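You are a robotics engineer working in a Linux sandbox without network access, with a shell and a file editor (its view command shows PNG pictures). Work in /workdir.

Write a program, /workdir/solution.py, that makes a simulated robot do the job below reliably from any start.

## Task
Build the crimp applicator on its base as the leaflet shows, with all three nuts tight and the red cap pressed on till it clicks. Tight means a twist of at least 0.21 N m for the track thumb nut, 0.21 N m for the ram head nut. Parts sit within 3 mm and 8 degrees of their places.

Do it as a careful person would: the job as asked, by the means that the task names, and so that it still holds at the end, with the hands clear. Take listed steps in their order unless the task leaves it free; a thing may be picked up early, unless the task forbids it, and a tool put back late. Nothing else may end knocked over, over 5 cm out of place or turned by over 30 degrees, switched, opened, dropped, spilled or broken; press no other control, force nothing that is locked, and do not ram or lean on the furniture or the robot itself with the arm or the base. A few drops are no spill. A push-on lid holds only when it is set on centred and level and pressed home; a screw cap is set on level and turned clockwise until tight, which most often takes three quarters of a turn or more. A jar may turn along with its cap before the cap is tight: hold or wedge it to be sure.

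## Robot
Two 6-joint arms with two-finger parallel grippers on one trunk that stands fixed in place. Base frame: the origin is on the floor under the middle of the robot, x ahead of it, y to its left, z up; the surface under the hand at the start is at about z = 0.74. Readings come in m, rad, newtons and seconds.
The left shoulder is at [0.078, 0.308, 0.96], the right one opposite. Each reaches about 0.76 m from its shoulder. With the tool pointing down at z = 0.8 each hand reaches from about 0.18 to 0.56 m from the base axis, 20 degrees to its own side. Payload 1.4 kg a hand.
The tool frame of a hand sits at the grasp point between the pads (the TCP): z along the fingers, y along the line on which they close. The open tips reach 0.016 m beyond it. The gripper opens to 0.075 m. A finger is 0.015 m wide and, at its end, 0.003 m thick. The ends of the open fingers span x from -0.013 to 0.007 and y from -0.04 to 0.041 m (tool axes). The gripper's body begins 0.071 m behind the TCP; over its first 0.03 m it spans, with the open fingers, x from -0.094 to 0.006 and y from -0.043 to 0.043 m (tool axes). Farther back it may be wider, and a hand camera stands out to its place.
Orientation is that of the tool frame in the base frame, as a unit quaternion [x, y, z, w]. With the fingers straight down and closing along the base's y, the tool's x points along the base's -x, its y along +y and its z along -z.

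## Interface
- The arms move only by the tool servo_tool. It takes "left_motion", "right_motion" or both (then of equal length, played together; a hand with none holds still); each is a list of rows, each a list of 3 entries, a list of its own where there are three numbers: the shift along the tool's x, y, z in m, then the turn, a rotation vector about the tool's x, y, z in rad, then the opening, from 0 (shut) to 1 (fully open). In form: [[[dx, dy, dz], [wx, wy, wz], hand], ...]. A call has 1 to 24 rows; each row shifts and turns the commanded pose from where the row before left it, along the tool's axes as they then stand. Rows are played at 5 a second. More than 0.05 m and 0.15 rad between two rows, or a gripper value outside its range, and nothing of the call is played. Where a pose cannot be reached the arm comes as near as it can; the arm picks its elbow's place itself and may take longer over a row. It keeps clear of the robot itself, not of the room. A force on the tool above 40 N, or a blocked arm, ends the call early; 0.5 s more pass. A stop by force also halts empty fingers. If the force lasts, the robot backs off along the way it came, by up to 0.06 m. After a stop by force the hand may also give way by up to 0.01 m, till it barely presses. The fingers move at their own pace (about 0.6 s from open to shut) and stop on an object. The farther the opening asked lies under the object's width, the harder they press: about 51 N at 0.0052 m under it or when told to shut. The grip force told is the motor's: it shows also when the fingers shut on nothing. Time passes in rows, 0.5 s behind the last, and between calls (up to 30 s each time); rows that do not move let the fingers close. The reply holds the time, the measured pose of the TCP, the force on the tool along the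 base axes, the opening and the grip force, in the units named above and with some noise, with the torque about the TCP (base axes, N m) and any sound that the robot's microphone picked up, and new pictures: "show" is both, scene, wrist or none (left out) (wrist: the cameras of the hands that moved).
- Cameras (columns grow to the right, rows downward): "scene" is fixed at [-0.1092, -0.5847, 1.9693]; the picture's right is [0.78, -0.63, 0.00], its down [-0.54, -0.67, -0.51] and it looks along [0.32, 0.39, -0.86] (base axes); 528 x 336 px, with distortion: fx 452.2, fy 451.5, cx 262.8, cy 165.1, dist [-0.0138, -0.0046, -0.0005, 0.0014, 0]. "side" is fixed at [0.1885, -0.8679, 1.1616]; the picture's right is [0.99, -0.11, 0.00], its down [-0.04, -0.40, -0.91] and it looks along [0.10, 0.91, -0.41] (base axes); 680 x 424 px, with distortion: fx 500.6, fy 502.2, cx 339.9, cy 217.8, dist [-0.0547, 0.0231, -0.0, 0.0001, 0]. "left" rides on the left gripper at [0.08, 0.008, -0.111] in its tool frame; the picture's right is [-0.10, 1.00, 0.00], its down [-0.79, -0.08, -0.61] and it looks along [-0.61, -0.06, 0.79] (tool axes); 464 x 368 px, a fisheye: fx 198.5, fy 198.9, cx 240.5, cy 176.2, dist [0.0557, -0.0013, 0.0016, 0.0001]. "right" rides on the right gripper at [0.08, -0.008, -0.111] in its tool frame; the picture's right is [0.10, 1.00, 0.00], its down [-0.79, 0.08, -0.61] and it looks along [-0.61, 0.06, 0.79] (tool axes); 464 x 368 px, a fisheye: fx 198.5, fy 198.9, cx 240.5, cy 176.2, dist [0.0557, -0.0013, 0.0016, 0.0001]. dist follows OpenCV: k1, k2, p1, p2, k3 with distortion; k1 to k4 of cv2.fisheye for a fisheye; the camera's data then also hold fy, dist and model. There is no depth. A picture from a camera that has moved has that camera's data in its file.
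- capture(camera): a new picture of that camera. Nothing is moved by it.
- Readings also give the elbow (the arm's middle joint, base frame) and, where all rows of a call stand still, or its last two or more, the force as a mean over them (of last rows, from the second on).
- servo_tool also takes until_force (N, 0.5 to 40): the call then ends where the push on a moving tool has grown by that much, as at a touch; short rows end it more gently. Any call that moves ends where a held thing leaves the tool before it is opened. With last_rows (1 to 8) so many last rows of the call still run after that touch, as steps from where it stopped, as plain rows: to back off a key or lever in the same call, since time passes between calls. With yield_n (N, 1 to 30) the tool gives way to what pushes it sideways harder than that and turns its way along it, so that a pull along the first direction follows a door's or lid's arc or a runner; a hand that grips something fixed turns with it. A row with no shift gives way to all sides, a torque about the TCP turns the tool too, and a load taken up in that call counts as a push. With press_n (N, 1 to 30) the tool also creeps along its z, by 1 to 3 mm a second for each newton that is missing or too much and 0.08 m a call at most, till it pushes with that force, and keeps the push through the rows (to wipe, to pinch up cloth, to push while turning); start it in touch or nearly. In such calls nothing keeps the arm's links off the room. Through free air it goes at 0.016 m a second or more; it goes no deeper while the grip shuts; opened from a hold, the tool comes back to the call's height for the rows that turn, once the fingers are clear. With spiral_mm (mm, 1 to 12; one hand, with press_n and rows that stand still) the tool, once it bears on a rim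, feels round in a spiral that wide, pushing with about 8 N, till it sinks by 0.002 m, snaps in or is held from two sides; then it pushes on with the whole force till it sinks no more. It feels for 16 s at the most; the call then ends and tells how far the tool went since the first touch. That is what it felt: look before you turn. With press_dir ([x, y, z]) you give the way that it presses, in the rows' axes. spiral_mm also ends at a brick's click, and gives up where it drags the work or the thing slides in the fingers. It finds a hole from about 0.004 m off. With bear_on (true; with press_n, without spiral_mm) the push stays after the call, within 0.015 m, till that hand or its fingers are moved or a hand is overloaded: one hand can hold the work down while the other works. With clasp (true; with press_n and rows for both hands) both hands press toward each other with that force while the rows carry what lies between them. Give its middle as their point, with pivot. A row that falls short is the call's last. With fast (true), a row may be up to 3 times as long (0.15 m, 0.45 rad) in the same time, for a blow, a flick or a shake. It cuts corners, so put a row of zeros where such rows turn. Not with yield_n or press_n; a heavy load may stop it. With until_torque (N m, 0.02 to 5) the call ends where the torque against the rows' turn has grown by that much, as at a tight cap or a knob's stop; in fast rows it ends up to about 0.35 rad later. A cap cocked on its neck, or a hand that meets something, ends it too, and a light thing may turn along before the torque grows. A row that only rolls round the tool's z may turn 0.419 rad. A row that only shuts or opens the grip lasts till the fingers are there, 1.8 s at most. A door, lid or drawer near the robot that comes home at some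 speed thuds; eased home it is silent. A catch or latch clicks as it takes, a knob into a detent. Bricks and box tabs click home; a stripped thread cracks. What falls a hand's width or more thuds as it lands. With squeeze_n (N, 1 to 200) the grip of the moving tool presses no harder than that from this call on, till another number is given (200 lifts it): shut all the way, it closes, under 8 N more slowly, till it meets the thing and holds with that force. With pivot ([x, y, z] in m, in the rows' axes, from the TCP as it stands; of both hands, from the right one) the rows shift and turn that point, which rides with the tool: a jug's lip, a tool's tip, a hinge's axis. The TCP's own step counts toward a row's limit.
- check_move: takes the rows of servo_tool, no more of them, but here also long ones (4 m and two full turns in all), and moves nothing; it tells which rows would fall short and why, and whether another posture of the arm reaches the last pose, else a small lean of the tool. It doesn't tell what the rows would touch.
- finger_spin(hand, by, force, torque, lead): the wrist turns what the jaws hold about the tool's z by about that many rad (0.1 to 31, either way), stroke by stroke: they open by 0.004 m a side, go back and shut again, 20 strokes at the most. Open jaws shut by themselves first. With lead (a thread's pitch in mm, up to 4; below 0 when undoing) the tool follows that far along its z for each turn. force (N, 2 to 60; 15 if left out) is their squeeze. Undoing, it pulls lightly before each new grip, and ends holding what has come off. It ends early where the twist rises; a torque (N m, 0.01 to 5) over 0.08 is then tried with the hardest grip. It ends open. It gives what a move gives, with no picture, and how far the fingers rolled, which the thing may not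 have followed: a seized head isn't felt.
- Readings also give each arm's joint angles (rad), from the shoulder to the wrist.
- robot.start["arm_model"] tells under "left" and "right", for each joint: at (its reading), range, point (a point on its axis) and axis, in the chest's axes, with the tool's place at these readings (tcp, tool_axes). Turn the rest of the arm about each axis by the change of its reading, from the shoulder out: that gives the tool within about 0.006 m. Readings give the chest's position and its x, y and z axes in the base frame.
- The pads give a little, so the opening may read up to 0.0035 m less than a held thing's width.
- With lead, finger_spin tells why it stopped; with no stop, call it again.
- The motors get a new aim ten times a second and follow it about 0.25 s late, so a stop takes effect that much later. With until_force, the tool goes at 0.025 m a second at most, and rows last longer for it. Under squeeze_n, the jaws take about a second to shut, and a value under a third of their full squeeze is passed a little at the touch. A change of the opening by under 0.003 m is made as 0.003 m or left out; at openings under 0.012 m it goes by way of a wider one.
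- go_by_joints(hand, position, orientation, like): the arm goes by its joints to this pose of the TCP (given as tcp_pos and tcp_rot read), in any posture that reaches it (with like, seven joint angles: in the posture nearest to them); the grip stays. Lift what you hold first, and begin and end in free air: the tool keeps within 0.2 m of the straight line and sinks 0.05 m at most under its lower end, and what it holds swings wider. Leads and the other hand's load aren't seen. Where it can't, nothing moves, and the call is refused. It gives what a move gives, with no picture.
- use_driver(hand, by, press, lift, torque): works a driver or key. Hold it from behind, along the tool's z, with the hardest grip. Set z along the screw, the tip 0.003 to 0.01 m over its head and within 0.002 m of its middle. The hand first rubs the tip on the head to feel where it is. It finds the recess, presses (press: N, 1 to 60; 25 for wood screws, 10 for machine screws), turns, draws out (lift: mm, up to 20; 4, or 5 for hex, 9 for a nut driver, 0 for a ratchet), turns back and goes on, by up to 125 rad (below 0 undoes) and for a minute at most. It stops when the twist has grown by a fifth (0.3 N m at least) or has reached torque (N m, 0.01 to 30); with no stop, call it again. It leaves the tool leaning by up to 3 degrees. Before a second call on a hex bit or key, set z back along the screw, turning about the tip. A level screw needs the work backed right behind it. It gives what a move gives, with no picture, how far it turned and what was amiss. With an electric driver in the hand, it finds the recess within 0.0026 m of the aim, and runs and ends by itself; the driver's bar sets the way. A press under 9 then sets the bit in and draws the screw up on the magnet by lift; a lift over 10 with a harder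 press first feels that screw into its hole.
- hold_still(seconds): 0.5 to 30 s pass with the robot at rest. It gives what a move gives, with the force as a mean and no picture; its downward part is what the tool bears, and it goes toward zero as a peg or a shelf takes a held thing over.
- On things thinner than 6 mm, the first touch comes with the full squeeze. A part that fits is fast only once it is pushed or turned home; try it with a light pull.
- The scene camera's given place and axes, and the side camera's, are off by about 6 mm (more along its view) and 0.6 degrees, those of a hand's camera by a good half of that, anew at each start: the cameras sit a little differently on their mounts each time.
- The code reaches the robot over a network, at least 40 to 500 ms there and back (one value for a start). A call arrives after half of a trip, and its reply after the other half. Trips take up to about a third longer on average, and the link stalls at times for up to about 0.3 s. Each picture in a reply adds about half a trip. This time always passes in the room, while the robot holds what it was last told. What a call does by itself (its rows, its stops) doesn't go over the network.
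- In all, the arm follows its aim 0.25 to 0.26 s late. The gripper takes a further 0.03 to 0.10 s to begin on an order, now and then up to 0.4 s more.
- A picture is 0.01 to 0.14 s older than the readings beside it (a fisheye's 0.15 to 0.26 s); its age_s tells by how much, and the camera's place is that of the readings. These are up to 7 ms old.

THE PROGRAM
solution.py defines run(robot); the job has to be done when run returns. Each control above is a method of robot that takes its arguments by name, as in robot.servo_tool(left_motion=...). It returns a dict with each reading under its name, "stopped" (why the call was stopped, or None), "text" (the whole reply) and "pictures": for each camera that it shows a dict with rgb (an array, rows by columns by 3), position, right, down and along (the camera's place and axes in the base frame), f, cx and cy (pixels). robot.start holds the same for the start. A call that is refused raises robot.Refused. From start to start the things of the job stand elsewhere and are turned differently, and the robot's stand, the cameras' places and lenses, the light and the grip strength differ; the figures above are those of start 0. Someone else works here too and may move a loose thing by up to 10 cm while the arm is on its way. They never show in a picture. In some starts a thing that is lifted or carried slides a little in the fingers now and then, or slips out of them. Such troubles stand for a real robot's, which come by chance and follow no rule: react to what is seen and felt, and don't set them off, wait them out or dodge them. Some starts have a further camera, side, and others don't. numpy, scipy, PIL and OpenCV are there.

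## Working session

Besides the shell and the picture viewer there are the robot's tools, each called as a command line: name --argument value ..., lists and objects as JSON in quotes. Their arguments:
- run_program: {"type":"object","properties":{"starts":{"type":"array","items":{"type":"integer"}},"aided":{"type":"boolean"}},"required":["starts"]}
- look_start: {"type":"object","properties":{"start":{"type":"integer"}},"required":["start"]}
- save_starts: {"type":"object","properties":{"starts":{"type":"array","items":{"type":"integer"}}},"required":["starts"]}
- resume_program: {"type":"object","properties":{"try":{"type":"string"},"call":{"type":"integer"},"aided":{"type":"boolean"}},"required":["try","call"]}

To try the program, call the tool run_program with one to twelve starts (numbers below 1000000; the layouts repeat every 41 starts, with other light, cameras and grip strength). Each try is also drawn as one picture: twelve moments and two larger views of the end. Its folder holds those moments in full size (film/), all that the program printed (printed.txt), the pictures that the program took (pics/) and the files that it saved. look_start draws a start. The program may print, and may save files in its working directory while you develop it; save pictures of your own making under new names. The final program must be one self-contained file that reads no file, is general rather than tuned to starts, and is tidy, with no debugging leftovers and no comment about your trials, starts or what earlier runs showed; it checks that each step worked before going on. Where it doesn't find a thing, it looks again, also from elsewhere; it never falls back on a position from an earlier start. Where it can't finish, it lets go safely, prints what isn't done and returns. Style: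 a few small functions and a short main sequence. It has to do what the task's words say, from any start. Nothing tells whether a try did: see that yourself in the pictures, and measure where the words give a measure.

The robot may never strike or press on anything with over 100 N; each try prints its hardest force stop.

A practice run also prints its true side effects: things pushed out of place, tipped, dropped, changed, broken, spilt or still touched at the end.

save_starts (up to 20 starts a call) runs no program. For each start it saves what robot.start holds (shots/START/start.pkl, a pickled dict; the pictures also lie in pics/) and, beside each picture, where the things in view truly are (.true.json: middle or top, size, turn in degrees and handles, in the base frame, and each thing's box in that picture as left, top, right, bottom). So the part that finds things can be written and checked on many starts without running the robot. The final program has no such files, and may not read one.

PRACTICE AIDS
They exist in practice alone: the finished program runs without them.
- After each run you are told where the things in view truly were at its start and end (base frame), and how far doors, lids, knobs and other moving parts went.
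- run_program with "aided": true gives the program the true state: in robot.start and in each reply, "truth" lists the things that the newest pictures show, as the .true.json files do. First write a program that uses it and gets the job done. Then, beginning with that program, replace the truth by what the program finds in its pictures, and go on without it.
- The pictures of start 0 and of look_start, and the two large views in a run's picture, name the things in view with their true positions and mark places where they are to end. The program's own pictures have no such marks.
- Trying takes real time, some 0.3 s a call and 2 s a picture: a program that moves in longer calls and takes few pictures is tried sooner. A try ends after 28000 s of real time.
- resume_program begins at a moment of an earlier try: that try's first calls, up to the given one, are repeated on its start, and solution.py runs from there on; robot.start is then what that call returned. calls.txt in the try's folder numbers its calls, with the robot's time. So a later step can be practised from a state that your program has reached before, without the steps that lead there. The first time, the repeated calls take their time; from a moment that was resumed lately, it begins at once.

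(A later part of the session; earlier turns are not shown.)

View /workdir/v/a.png

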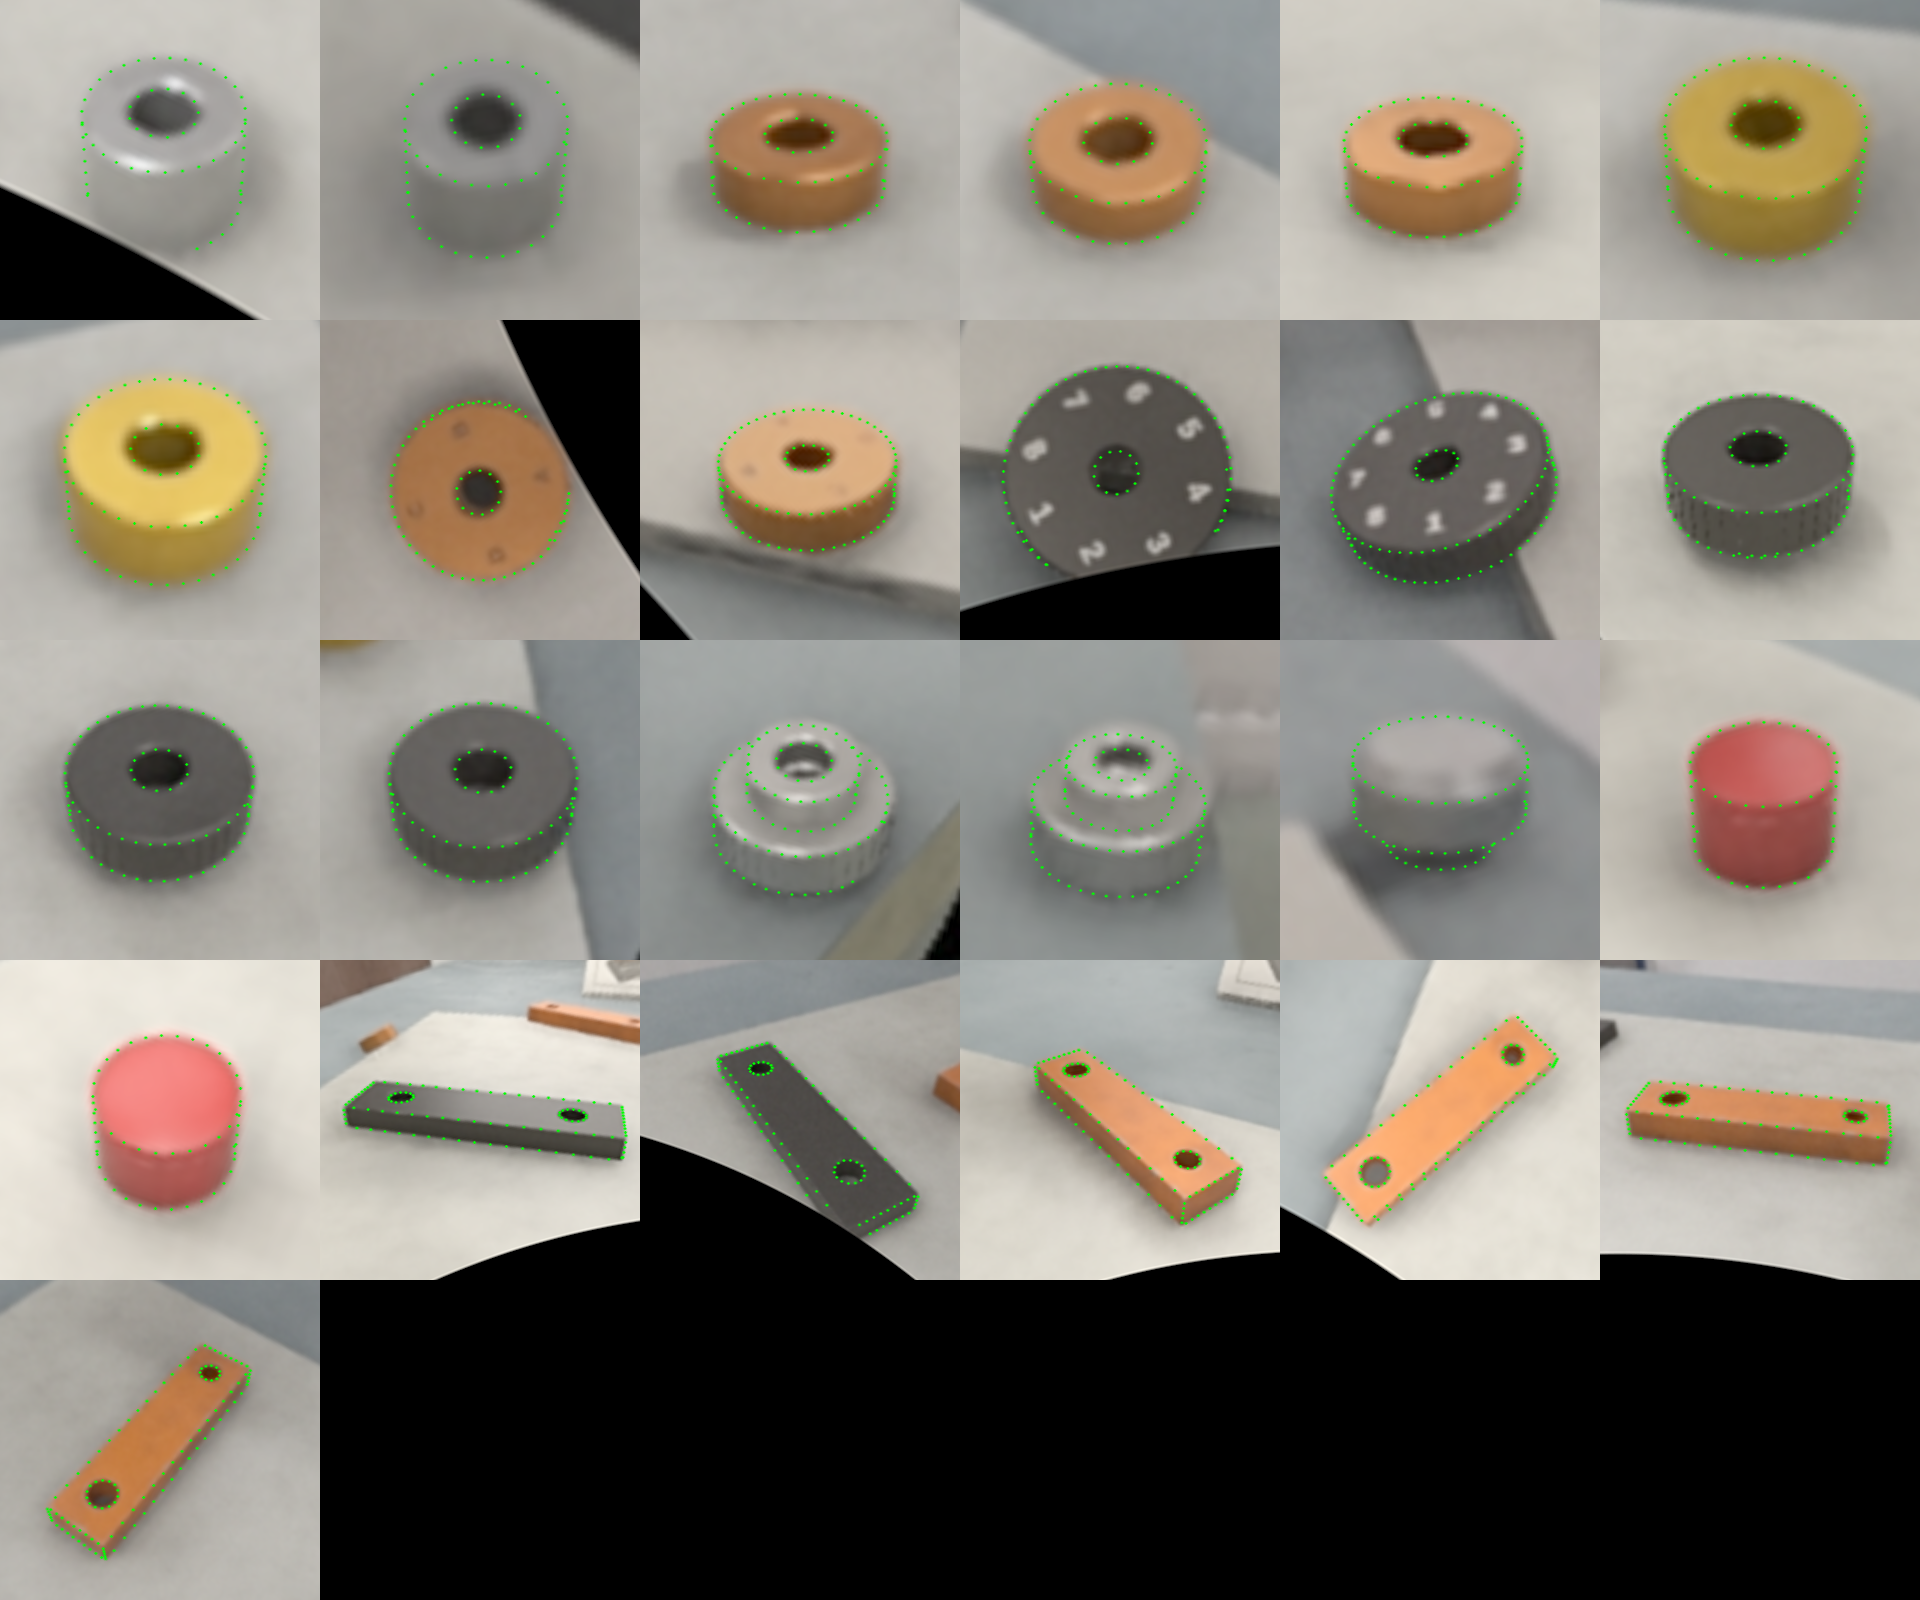

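```bash
cd /workdir; ls; wc -l src/*.py dev/*.py; cat build.py; cat src/a_geometry.py
```

```text
build.py
dev
pics
runs
shots
solution.py
src
start0
up.py
v
   239 src/a_geometry.py
    35 src/b_models.py
    86 src/c_hand.py
   152 src/d_vision.py
   174 src/e_arm.py
   170 src/f_calibrate.py
    35 dev/ba0.py
    41 dev/cam0.py
   896 dev/core.py
    40 dev/devtools.py
    46 dev/fing.py
    15 dev/kin0.py
    70 dev/lib0.py
    48 dev/parfit.py
    20 dev/pf1.py
    15 dev/sh.py
    13 dev/t1.py
    13 dev/t2.py
    14 dev/t3.py
    32 dev/t4.py
    15 dev/t5.py
   105 dev/trk.py
     6 dev/x1.py
    43 dev/x2.py
  2323 total
import sys,glob
parts=sorted(glob.glob('/workdir/src/[a-y]_*.py'))
text=''.join(open(p).read() for p in parts)
main=sys.argv[1] if len(sys.argv)>1 else None
dev=open('/workdir/dev/devtools.py').read()
open('/workdir/dev/core.py','w').write(text+dev)
if main: open('/workdir/solution.py','w').write(text+dev+open(main).read())
"""Builds the crimp applicator with two soft arms that see through their hand cameras."""
import itertools
from dataclasses import dataclass, field
from functools import cached_property, lru_cache

import cv2
import numpy as np
from scipy.optimize import least_squares
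from scipy.spatial import ConvexHull
from scipy.spatial.transform import Rotation

MM = 1e-3
DEG = np.pi / 180
UP = np.array([0.0, 0.0, 1.0])
TABLE_Z = 0.74


class Trouble(Exception):
    """A step did not work out; it may be tried again."""


# ---------------------------------------------------------------- poses (4 x 4 matrices, or arrays of them)

def pose(position=(0, 0, 0), rotation=np.eye(3)):
    position, rotation = np.asarray(position, float), np.asarray(rotation, float)
    matrix = np.tile(np.eye(4), np.broadcast_shapes(position.shape[:-1], rotation.shape[:-2]) + (1, 1))
    matrix[..., :3, :3], matrix[..., :3, 3] = rotation, position
    return matrix


def shift(x=0.0, y=0.0, z=0.0):
    return pose(np.stack(np.broadcast_arrays(x, y, z), -1))


def turn(axis, angle):
    angle = np.asarray(angle, float)
    i, j = {"x": (1, 2), "y": (2, 0), "z": (0, 1)}[axis]
    matrix = np.tile(np.eye(4), angle.shape + (1, 1))
    matrix[..., i, i] = matrix[..., j, j] = np.cos(angle)
    matrix[..., j, i], matrix[..., i, j] = np.sin(angle), -np.sin(angle)
    return matrix


def products(*sets):
    """All products of one pose from each set."""
    result = np.eye(4)[None]
    for poses in sets:
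        result = (result[:, None] @ np.reshape(poses, (1, -1, 4, 4))).reshape(-1, 4, 4)
    return result


def inverse(matrix):
    return np.linalg.inv(matrix)


def carry(matrix, points):
    origin = matrix[..., None, :3, 3] if matrix.ndim > 2 else matrix[:3, 3]
    return points @ np.swapaxes(matrix[..., :3, :3], -1, -2) + origin


def nudged(matrix, step):
    """The pose after a shift and a turn about its own origin, both along the outer axes."""
    step = np.asarray(step, float)
    return pose(matrix[..., :3, 3] + step[..., :3], Rotation.from_rotvec(step[..., 3:]).as_matrix() @ matrix[..., :3, :3])


def gap(to, start):
    """The step that nudges one pose to another."""
    twist = Rotation.from_matrix(to[..., :3, :3] @ np.swapaxes(start[..., :3, :3], -1, -2)).as_rotvec()
    return np.concatenate([to[..., :3, 3] - start[..., :3, 3], twist], -1)


def raised(matrix, height):
    return shift(z=height) @ matrix


def norm(vectors):
    return np.linalg.norm(vectors, axis=-1)


def unit(vectors):
    return vectors / (norm(vectors)[..., None] + 1e-12)


def angle_between(a, b):
    return np.arccos(np.clip(np.sum(unit(a) * unit(b), -1), -1, 1))


def heading(matrix):
    return np.arctan2(matrix[1, 0], matrix[0, 0])


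def spread(millimetres, degrees):
    """Standard deviations of a pose."""
    return np.r_[np.broadcast_to(millimetres, 3) * MM, np.broadcast_to(degrees, 3) * DEG]


# ---------------------------------------------------------------- shapes (given in mm)

class Shape:
    """A rigid thing as convex solids, with points along the edges that a camera can see."""
    SPACING = 2.0 * MM
    FACES = 14

    def __init__(self):
        self.planes = np.zeros((0, self.FACES, 4))
        self.corners, self.rods, self.colours, self.creases = [], [], [], []
        self.points, self.tangents = np.zeros((0, 3)), np.zeros((0, 3))

    def add_edge(self, points, tangents):
        self.points = np.vstack([self.points, points])
        self.tangents = np.vstack([self.tangents, unit(tangents)])
        return self

    def line(self, *corners):
        corners = np.array(corners, float) * MM
        for a, b in zip(corners, corners[1:]):
            steps = norm(b - a) / self.SPACING
            count = max(1, round(min(steps, 2 * np.sqrt(steps) + 3)))
            along = (np.arange(count)[:, None] + 0.75) / (count + 0.5)
            self.add_edge(a + along * (b - a), np.tile(b - a, (count, 1)))
        return self

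    def circle(self, x, y, radius, z):
        angles = np.linspace(0, 2 * np.pi, max(10, round(2 * np.pi * radius * MM / self.SPACING)), endpoint=False)
        cos, sin = np.cos(angles), np.sin(angles)
        points = np.c_[x + radius * cos, y + radius * sin, np.full(len(cos), z)] * MM
        return self.add_edge(points, np.c_[-sin, cos, 0 * cos])

    def slot(self, x, y, size_x, size_y, z):
        signs = ((-1, -1), (1, -1), (1, 1), (-1, 1), (-1, -1))
        return self.line(*[(x + a * size_x / 2, y + b * size_y / 2, z) for a, b in signs])

    def solid(self, corners, colour=None, edges=True):
        corners = np.array(corners, float)
        hull = ConvexHull(corners)
        planes = hull.equations[np.unique(hull.equations.round(3) + 0.0, axis=0, return_index=True)[1]]
        padded = np.tile([0, 0, 0, -1.0], (self.FACES, 1))
        padded[:len(planes)] = planes * [1, 1, 1, MM]
        self.planes = np.concatenate([self.planes, padded[None]])
        self.corners.append(corners * MM)
        self.colours.append(colour)
        for face, others in enumerate(hull.neighbors):
            for other in others[others > face]:
                if hull.equations[face, :3] @ hull.equations[other, :3] < 0.98:
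                    ends = corners[np.intersect1d(hull.simplices[face], hull.simplices[other])]
                    self.creases.append(ends * MM)
                    if edges:
                        self.line(*ends)
        return self

    def box(self, xs, ys, zs, colour=None, edges=True):
        return self.solid(list(itertools.product(xs, ys, zs)), colour, edges)

    def rod(self, x, y, radius, zs, colour=None, bore=0):
        angles = np.arange(12) * np.pi / 6
        self.solid([(x + radius * np.cos(a), y + radius * np.sin(a), z) for a in angles for z in zs], colour, False)
        self.rods.append(np.array([x, y, radius, *zs]) * MM)
        for z in zs:
            self.circle(x, y, radius, z)
            if bore:
                self.circle(x, y, bore, z)
        return self

    @cached_property
    def vertices(self):
        return np.vstack(self.corners)

    @cached_property
    def bounds(self):
        return np.array([self.vertices.min(0), self.vertices.max(0)])

    @cached_property
    def probes(self):
        """Points all along the solids' edges, for telling whether two things touch."""
        points = np.vstack([np.linspace(a, b, 2 + int(norm(b - a) / (5 * MM))) for a, b in self.creases])
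        return points[np.unique(np.round(points / (2 * MM)), axis=0, return_index=True)[1]]

    def outline(self, eye):
        """Edge points and tangents, with the flanks of the round solids as seen from the eye."""
        points, tangents = [self.points], [self.tangents]
        for x, y, radius, low, high in self.rods:
            offset = eye[:2] - (x, y)
            if norm(offset) > 1.5 * radius:
                count = max(2, round((high - low) / self.SPACING))
                heights = low + (np.arange(count) + 0.5) * (high - low) / count
                for side in (-1, 1):
                    angle = np.arctan2(offset[1], offset[0]) + side * np.arccos(radius / norm(offset))
                    flank = (x + radius * np.cos(angle), y + radius * np.sin(angle))
                    points.append(np.c_[np.tile(flank, (count, 1)), heights])
                    tangents.append(np.tile(UP, (count, 1)))
        return np.vstack(points), np.vstack(tangents)


def placed_planes(things):
    """The faces of all solids of the given (shape, pose) pairs in the room."""
    return np.concatenate([shape.planes @ inverse(at) for shape, at in things] + [np.zeros((0, Shape.FACES, 4))])


def ray_entries(eye, points, planes, slack=0.0):
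    """For each solid and each ray from the eye to a point: the share of the way at which it enters, or inf."""
    start = (planes[..., :3] @ eye + planes[..., 3] + slack).astype(np.float32)[..., None]
    rate = planes[..., :3].astype(np.float32) @ (points - eye).astype(np.float32).T
    with np.errstate(divide="ignore", invalid="ignore"):
        share = -start / rate
    enter = np.where(rate < 0, share, 0).max(1)
    leave = np.where(rate >= 0, share, np.inf).min(1)
    return np.where(enter < leave, enter, np.inf)


def hidden(eye, points, planes, slack=0.25 * MM):
    return (ray_entries(eye, points, planes, slack) < 1).any(0)


def nearest_solid(shape, relative, points, limit):
    """For each relative pose: how near the points come to the shape's solids, up to the limit."""
    placed = carry(relative.astype(np.float32), points.astype(np.float32))
    rows, columns = np.nonzero(((placed > shape.bounds[0] - limit) & (placed < shape.bounds[1] + limit)).all(-1))
    placed, result = placed[rows, columns], np.full(len(relative), limit)
    for planes, corners in zip(shape.planes, shape.corners):
        near = ((placed > corners.min(0) - limit) & (placed < corners.max(0) + limit)).all(-1)
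        np.minimum.at(result, rows[near], (placed[near] @ planes[:, :3].T + planes[:, 3]).max(-1))
    return result


def clearance(shape, poses, things, limit=15 * MM):
    """For each pose of the shape: how far it stays from the things, up to the limit; negative where it cuts in."""
    result = np.full(len(poses), limit)
    for other, at in things:
        relative = inverse(at) @ poses
        corners = carry(relative, shape.vertices)
        near = ((corners.max(1) > other.bounds[0] - limit) & (corners.min(1) < other.bounds[1] + limit)).all(-1)
        near &= result > -3 * MM
        if near.any():
            distance = nearest_solid(other, relative[near], shape.probes, limit)
            if len(other.probes) < 3000:
                distance = np.minimum(distance, nearest_solid(shape, inverse(relative[near]), other.probes, limit))
            result[near] = np.minimum(result[near], distance)
    return result
```

```bash
cd /workdir; cat src/b_models.py src/c_hand.py src/d_vision.py
```

```text
# ---------------------------------------------------------------- the things of the job (mm)

STUDS = ((-15, 80), (-15, 20))
PIVOT, STOP_PIN, TOWER = (36, 70), (36, 14), (32, -50)
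PLATE_TOP, STUD_TOP, PIVOT_TOP, TOWER_TOP, BLOCK_TOP, CHANNEL_TOP = 17.8, 69.2, 50, 76, 30, 44


def base_shape():
    base = Shape().box((-60, 60), (-105, 105), (0, PLATE_TOP))
    base.box((10, 56), (-76, -24), (PLATE_TOP, TOWER_TOP)).slot(*TOWER, 20.8, 20.8, TOWER_TOP)
    base.box((-37, 10), (-68, -32), (PLATE_TOP, BLOCK_TOP))
    for x in (-3, -25):
        base.slot(x, -50, 9.1, 19, BLOCK_TOP)
    for side in (-1, 1):
        outer, inner, floor = (-50 + side * y for y in (42, 30.2, 36.6))
        for xs, ys in (((-54.85, -41.15), (outer, floor)), ((-54.85, -50.6), (inner, floor)), ((-45.4, -41.15), (inner, floor))):
            base.box(xs, ys, (PLATE_TOP, CHANNEL_TOP), edges=False)
        rim = [(-54.85, outer), (-54.85, inner), (-50.6, inner), (-50.6, floor),
               (-45.4, floor), (-45.4, inner), (-41.15, inner), (-41.15, outer)]
        for z in (PLATE_TOP, CHANNEL_TOP):
            base.line(*[(x, y, z) for x, y in rim + rim[:1]])
        for x, y in rim[:2] + rim[6:]:
            base.line((x, y, PLATE_TOP), (x, y, CHANNEL_TOP))
    for stud in STUDS:
        base.rod(*stud, 3.9, (PLATE_TOP, STUD_TOP))
    base.rod(*PIVOT, 2.8, (PLATE_TOP, PIVOT_TOP))
    return base.rod(*STOP_PIN, 7, (PLATE_TOP, 30)).rod(*STOP_PIN, 2.4, (30, 44))


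BASE = base_shape()
TABLE = Shape().box((-2000, 2000), (-2000, 2000), (-50, 0), edges=False)
LEAFLET = Shape().solid([(x, y, z) for y in (-250, 250) for x, z in ((170, 0), (350, 270), (350, 0))], edges=False)
TRUNK = Shape().box((-80, 172), (-440, 440), (820, 870)).rod(60, 300, 62, (870, 1020)).rod(60, -300, 62, (870, 1020))


# ---------------------------------------------------------------- the robot's build

OPENING = 0.075
FINGER_TIP = 15.5 * MM
# Cross sections of a finger: z, x of its far and near edge, y of its inner and outer face.
FINGER = np.array([(15.5, -3.0, 5.7, -0.6, 3.05), (-12, -28.8, 6.2, 0.9, 7.6),
                   (-38, -55, 6.7, 2.3, 17.9), (-52.7, -95, 6.9, 3.1, 23.7), (-63.4, -95, 7.1, 3.7, 24.2)])
UPPER_ARM, FOREARM, WRIST, ELBOW_BEND, SHOULDER_OFFSET = 0.264, 0.2522, 0.074, 0.2402, 0.02
WRIST_TO_TCP = shift(0.044, 0, 0.1663)
JOINT_LOW = np.array([-1.6, -1.0, 0.42, -1.48, -1.48, -2.0])
JOINT_HIGH = np.array([1.6, 1.9, 2.9, 1.48, 1.48, 2.0])
FINGERS_DOWN = turn("y", np.pi)


@lru_cache(None)
def hand_shape(millimetres_open):
    hand = Shape()
    for side in (1, -1):
        sections = [[(x, side * (millimetres_open / 2 + y), z) for x in (far, near) for y in (inner, outer)]
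                    for z, far, near, inner, outer in FINGER]
        for lower, upper in zip(sections, sections[1:]):
            hand.solid(lower + upper, edges=False)
            hand.line(lower[3], upper[3])
        hand.line(sections[0][2], sections[3][2]).line(sections[0][0], sections[1][0], sections[2][0])
    half = max(46, millimetres_open / 2 + 24)
    hand.box((-97, 9), (-half, half), (-73, -60), edges=False).box((-100, 8), (-46, 46), (-92, -73), edges=False)
    hand.box((-106, -10), (-38, 38), (-215, -92), edges=False)
    return hand


@lru_cache(None)
def hand_with_camera(millimetres_open):
    hand = Shape()
    for corners in hand_shape(millimetres_open).corners:
        hand.solid(corners / MM, edges=False)
    return hand.box((-10, 75), (-14, 14), (-126, -110), edges=False).box((70, 103), (-22, 22), (-136, -101), edges=False)


def shoulder(sign):
    return np.array([0.06, -0.3 * sign, 0.96])


def forward(sign, joints):
    """The hand's pose for the joint angles: swing, shoulder, elbow, wrist pitch, wrist yaw, roll."""
    swing, lift, elbow, pitch, yaw, roll = np.moveaxis(joints, -1, 0)
    slopes = np.stack([lift, lift + elbow - ELBOW_BEND, lift + elbow + pitch], -1)
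    lengths = (UPPER_ARM, FOREARM, WRIST)
    wrist = shift(SHOULDER_OFFSET + np.sin(slopes) @ lengths, 0, np.cos(slopes) @ lengths)
    return (pose(shoulder(sign)) @ turn("z", swing) @ wrist @ turn("y", slopes[..., 2])
            @ turn("x", yaw) @ turn("z", roll) @ WRIST_TO_TCP)


def backward(sign, hands):
    """The joint angles for the hand's pose; NaN where it is out of reach."""
    wrist = hands @ inverse(WRIST_TO_TCP)
    x, y, z = np.moveaxis(wrist[..., :3, 3] - shoulder(sign), -1, 0)
    swing = np.arctan2(y, x)
    axes = turn("z", -swing) @ wrist
    slope = np.arctan2(axes[..., 0, 2], axes[..., 2, 2]) % (2 * np.pi)
    out, up = np.hypot(x, y) - SHOULDER_OFFSET - WRIST * np.sin(slope), z - WRIST * np.cos(slope)
    with np.errstate(invalid="ignore"):
        bend = np.arccos((out ** 2 + up ** 2 - UPPER_ARM ** 2 - FOREARM ** 2) / (2 * UPPER_ARM * FOREARM))
    lift = np.arctan2(out, up) - np.arctan2(FOREARM * np.sin(bend), UPPER_ARM + FOREARM * np.cos(bend))
    return np.stack([swing, lift, bend + ELBOW_BEND, slope - lift - bend - ELBOW_BEND,
                     np.arcsin(np.clip(-axes[..., 1, 2], -1, 1)), np.arctan2(axes[..., 1, 0], axes[..., 1, 1])], -1)


def joint_room(joints):
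    """How far the joints are from their ends, in rad; negative where the posture can't be had."""
    return np.nan_to_num(np.minimum(joints - JOINT_LOW, JOINT_HIGH - joints).min(-1), nan=-1)


def jacobian(sign, joints):
    return gap(forward(sign, joints + 1e-6 * np.eye(6)), forward(sign, joints)).T / 1e-6


def weight_levers(sign, joints):
    """Roughly the torques that the arm's own weight puts on its joints, in N m."""
    _, lift, elbow, pitch, yaw, _ = np.moveaxis(joints, -1, 0)
    slope = lift + elbow + pitch
    on_wrist = (0.65 + 0.6 * np.cos(yaw)) * np.sin(slope)
    on_elbow = on_wrist + 5.0 * np.sin(lift + elbow - ELBOW_BEND)
    on_yaw = 0.6 * np.sin(yaw) * np.cos(slope)
    return np.stack([0 * lift, on_elbow + 8.2 * np.sin(lift), on_elbow, on_wrist, on_yaw, 0 * lift], -1)


# ---------------------------------------------------------------- pictures and edge fitting

VIEW_ERROR = spread(0.3, 0.1)
PIXEL_ERROR = 0.6
FINE, MEDIUM, WIDE = (2, 2, 1.5, 1.5, 1.5), (4, 3, 3, 2, 2, 1.5, 1.5, 1.5), (7, 6, 5, 4, 3, 3, 2, 2, 1.5, 1.5, 1.5)


def sample(image, pixels):
    flat = pixels.astype(np.float32).reshape(len(pixels), -1, 2)
    return cv2.remap(image, flat, None, cv2.INTER_LINEAR).reshape(pixels.shape[:-1] + image.shape[2:])


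def camera_pose(picture):
    u, _, v = np.linalg.svd(np.array([picture["right"], picture["down"], picture["along"]], float).T)
    return pose(picture["position"], u @ v)


class View:
    """A fisheye picture, the camera's pose, and the things that ride in front of it."""

    def __init__(self, picture, at, riders=()):
        self.image = cv2.GaussianBlur(picture["rgb"].astype(np.float32), (0, 0), 0.6)
        self.focal, self.centre = np.array([picture["f"], picture["fy"]]), np.array([picture["cx"], picture["cy"]])
        self.lens = np.r_[np.ravel(picture["dist"])[::-1], 1]
        self.at, self.riders = at, list(riders)

    @property
    def eye(self):
        return self.at[:3, 3]

    def project(self, points):
        local = (points - self.eye) @ self.at[:3, :3]
        radius = np.hypot(local[..., 0], local[..., 1]) + 1e-12
        angle = np.arctan2(radius, local[..., 2])
        return local[..., :2] * (angle * np.polyval(self.lens, angle ** 2) / radius)[..., None] * self.focal + self.centre

    def within(self, pixels):
        size = np.array(self.image.shape[1::-1])
        return (norm(pixels - self.centre) < 1.08 * self.focal[0]) & ((pixels > 4) & (pixels < size - 5)).all(-1)

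    def visible(self, shape, at, others=()):
        """The shape's edge points and tangents that this view shows, in the shape's frame."""
        points, tangents = shape.outline(carry(inverse(at), self.eye))
        placed = carry(at, points)
        shown = self.within(self.project(placed))
        shown &= np.abs(np.sum(tangents @ at[:3, :3].T * unit(placed - self.eye), 1)) < 0.95
        shown[shown] = ~hidden(self.eye, placed[shown], placed_planes([(shape, at)]))
        others = [thing for thing in others if self.may_hide(thing, shape, at)]
        riders = [thing for thing in self.riders if thing[0] is not shape]
        for things, slack in ((others, 0.25 * MM), (riders, -0.4 * MM)):
            shown[shown] = ~hidden(self.eye, placed[shown], placed_planes(things), slack)
        return points[shown], tangents[shown]

    def may_hide(self, thing, shape, at):
        rays = [carry(place, each.bounds.mean(0)) - self.eye for each, place in (thing, (shape, at))]
        radii = [norm(np.ptp(each.bounds, axis=0)) / 2 for each in (thing[0], shape)]
        return angle_between(*rays) < np.arcsin(np.minimum(radii / norm(np.array(rays)), 1)).sum()

    def edge_frames(self, points, tangents):
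        pixels = self.project(points)
        along = unit(self.project(points + 1e-4 * tangents) - pixels)
        return pixels, along, np.c_[-along[:, 1], along[:, 0]]

    def match(self, points, tangents, reach):
        """For each edge point: its pixel, normal, the way to the picture's edge along it, and a weight."""
        pixels, along, normals = self.edge_frames(points, tangents)
        offsets = np.arange(-np.ceil(2 * reach) - 2, np.ceil(2 * reach) + 2.1) / 2
        grid = (pixels[:, None, None] + offsets[:, None, None] * normals[:, None, None]
                + np.array([-1.0, 0, 1])[:, None] * along[:, None, None])
        profile = sample(self.image, grid).mean(2)
        slope, offsets = norm(profile[:, 2:] - profile[:, :-2]) / np.sqrt(3), offsets[1:-1]
        inner = slope[:, 1:-1]
        merit = ((inner >= slope[:, 2:]) & (inner > slope[:, :-2])) * np.minimum(inner, 12 + 0.2 * inner)
        merit = merit * np.exp(-0.5 * (offsets[1:-1] / (0.7 * reach)) ** 2)
        rows, best = np.arange(len(points)), merit.argmax(1) + 1
        before, peak, after = slope[rows, best - 1], slope[rows, best], slope[rows, best + 1]
        found = merit.max(1) > 0
        ways = found * (offsets[best] + 0.25 * (before - after) / np.minimum(before - 2 * peak + after, -1e-6))
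        return pixels, normals, ways, found * peak ** 2 / (peak ** 2 + 36) / (1 + (ways / (0.25 * reach)) ** 2)

    def pull(self, points, tangents, origin, reach):
        """The normal equations for nudging edge points onto the picture's edges, and their weights."""
        pixels, normals, ways, weights = self.match(points, tangents, reach)
        moved = self.project(points + 1e-5 * np.eye(3)[:, None]) - pixels
        rates = np.sum(moved * normals, -1).T / 1e-5
        rates = np.c_[rates, np.cross(points - origin, rates)]
        weighted = rates.T * weights / PIXEL_ERROR ** 2
        return weighted @ rates, weighted @ ways, weights

    @cached_property
    def gradient(self):
        grey = cv2.GaussianBlur(self.image, (0, 0), 1.0).mean(2)
        return np.dstack([cv2.Sobel(grey, -1, 1, 0), cv2.Sobel(grey, -1, 0, 1)]) / 8

    def slid(self, shape, at, radius, others=(), twists=(-2, 0, 2)):
        """The pose, slid and turned across the picture to where its edges agree best."""
        points, tangents = self.visible(shape, at, others)
        if len(points) < 10:
            return at
        points, tangents = points[::1 + len(points) // 250], tangents[::1 + len(points) // 250]
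        centre = carry(at, points.mean(0))
        steps = np.stack(np.meshgrid(*[np.arange(-radius, radius + 1.0)] * 2), -1).reshape(-1, 2)
        rates = (self.project(centre + 1e-4 * np.eye(3)) - self.project(centre)).T / 1e-4
        choices = []
        for twist in twists:
            turned = nudged(pose(centre), np.r_[0, 0, 0, unit(centre - self.eye) * twist * DEG]) @ pose(-centre) @ at
            pixels, along, normals = self.edge_frames(carry(turned, points), tangents @ turned[:3, :3].T)
            slopes = sample(self.gradient, pixels[:, None] + steps)
            across, lengthwise = (np.abs(slopes @ way[:, :, None].astype(np.float32))[..., 0] for way in (normals, along))
            scores = ((across - lengthwise) / (np.hypot(across, lengthwise) + 3)).mean(0)
            choices.append((scores.max(), pose(np.linalg.pinv(rates) @ steps[scores.argmax()]) @ turned))
        return max(choices, key=lambda choice: choice[0])[1]


@dataclass
class Fit:
    at: np.ndarray
    information: np.ndarray
    support: float
    count: int


def fit(shape, guess, views, doubt, others=(), reaches=MEDIUM, start=None, view_error=VIEW_ERROR):
    """The pose that puts the shape's edges on those of the pictures; each camera may be a little off."""
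    prior = np.diag(doubt ** -2.0) if doubt.ndim == 1 else doubt
    at = guess if start is None else start
    seen_at, edges = [at] * len(views), [None] * len(views)
    for number, reach in enumerate(reaches):
        total, pull, parts, weights = np.zeros((6, 6)), prior @ gap(guess, at), {}, [np.zeros(0)]
        for i, view in enumerate(views):
            if number % 3 == 0:
                edges[i] = view.visible(shape, seen_at[i], others)
            points, tangents = edges[i]
            if len(points) > 3:
                stiffness, force, weight = view.pull(carry(seen_at[i], points), tangents @ seen_at[i][:3, :3].T,
                                                     seen_at[i][:3, 3], reach)
                lever = np.eye(6)
                lever[:3, 3:] = np.cross(np.eye(3), at[:3, 3] - view.eye).T
                error = lever * view_error ** 2 @ lever.T
                give, apart = inverse(np.eye(6) + stiffness @ error), gap(seen_at[i], at)
                total += give @ stiffness
                pull += give @ (force + stiffness @ apart)
                parts[i] = error @ give, stiffness, force + stiffness @ apart
                weights.append(weight)
        step = np.linalg.solve(total + prior, pull)
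        at = nudged(at, step)
        seen_at = [nudged(at, parts[i][0] @ (parts[i][2] - parts[i][1] @ step)) if i in parts else at
                   for i in range(len(views))]
    weights = np.concatenate(weights)
    return Fit(at, total, weights.sum() / max(len(weights), 1), len(weights))
```

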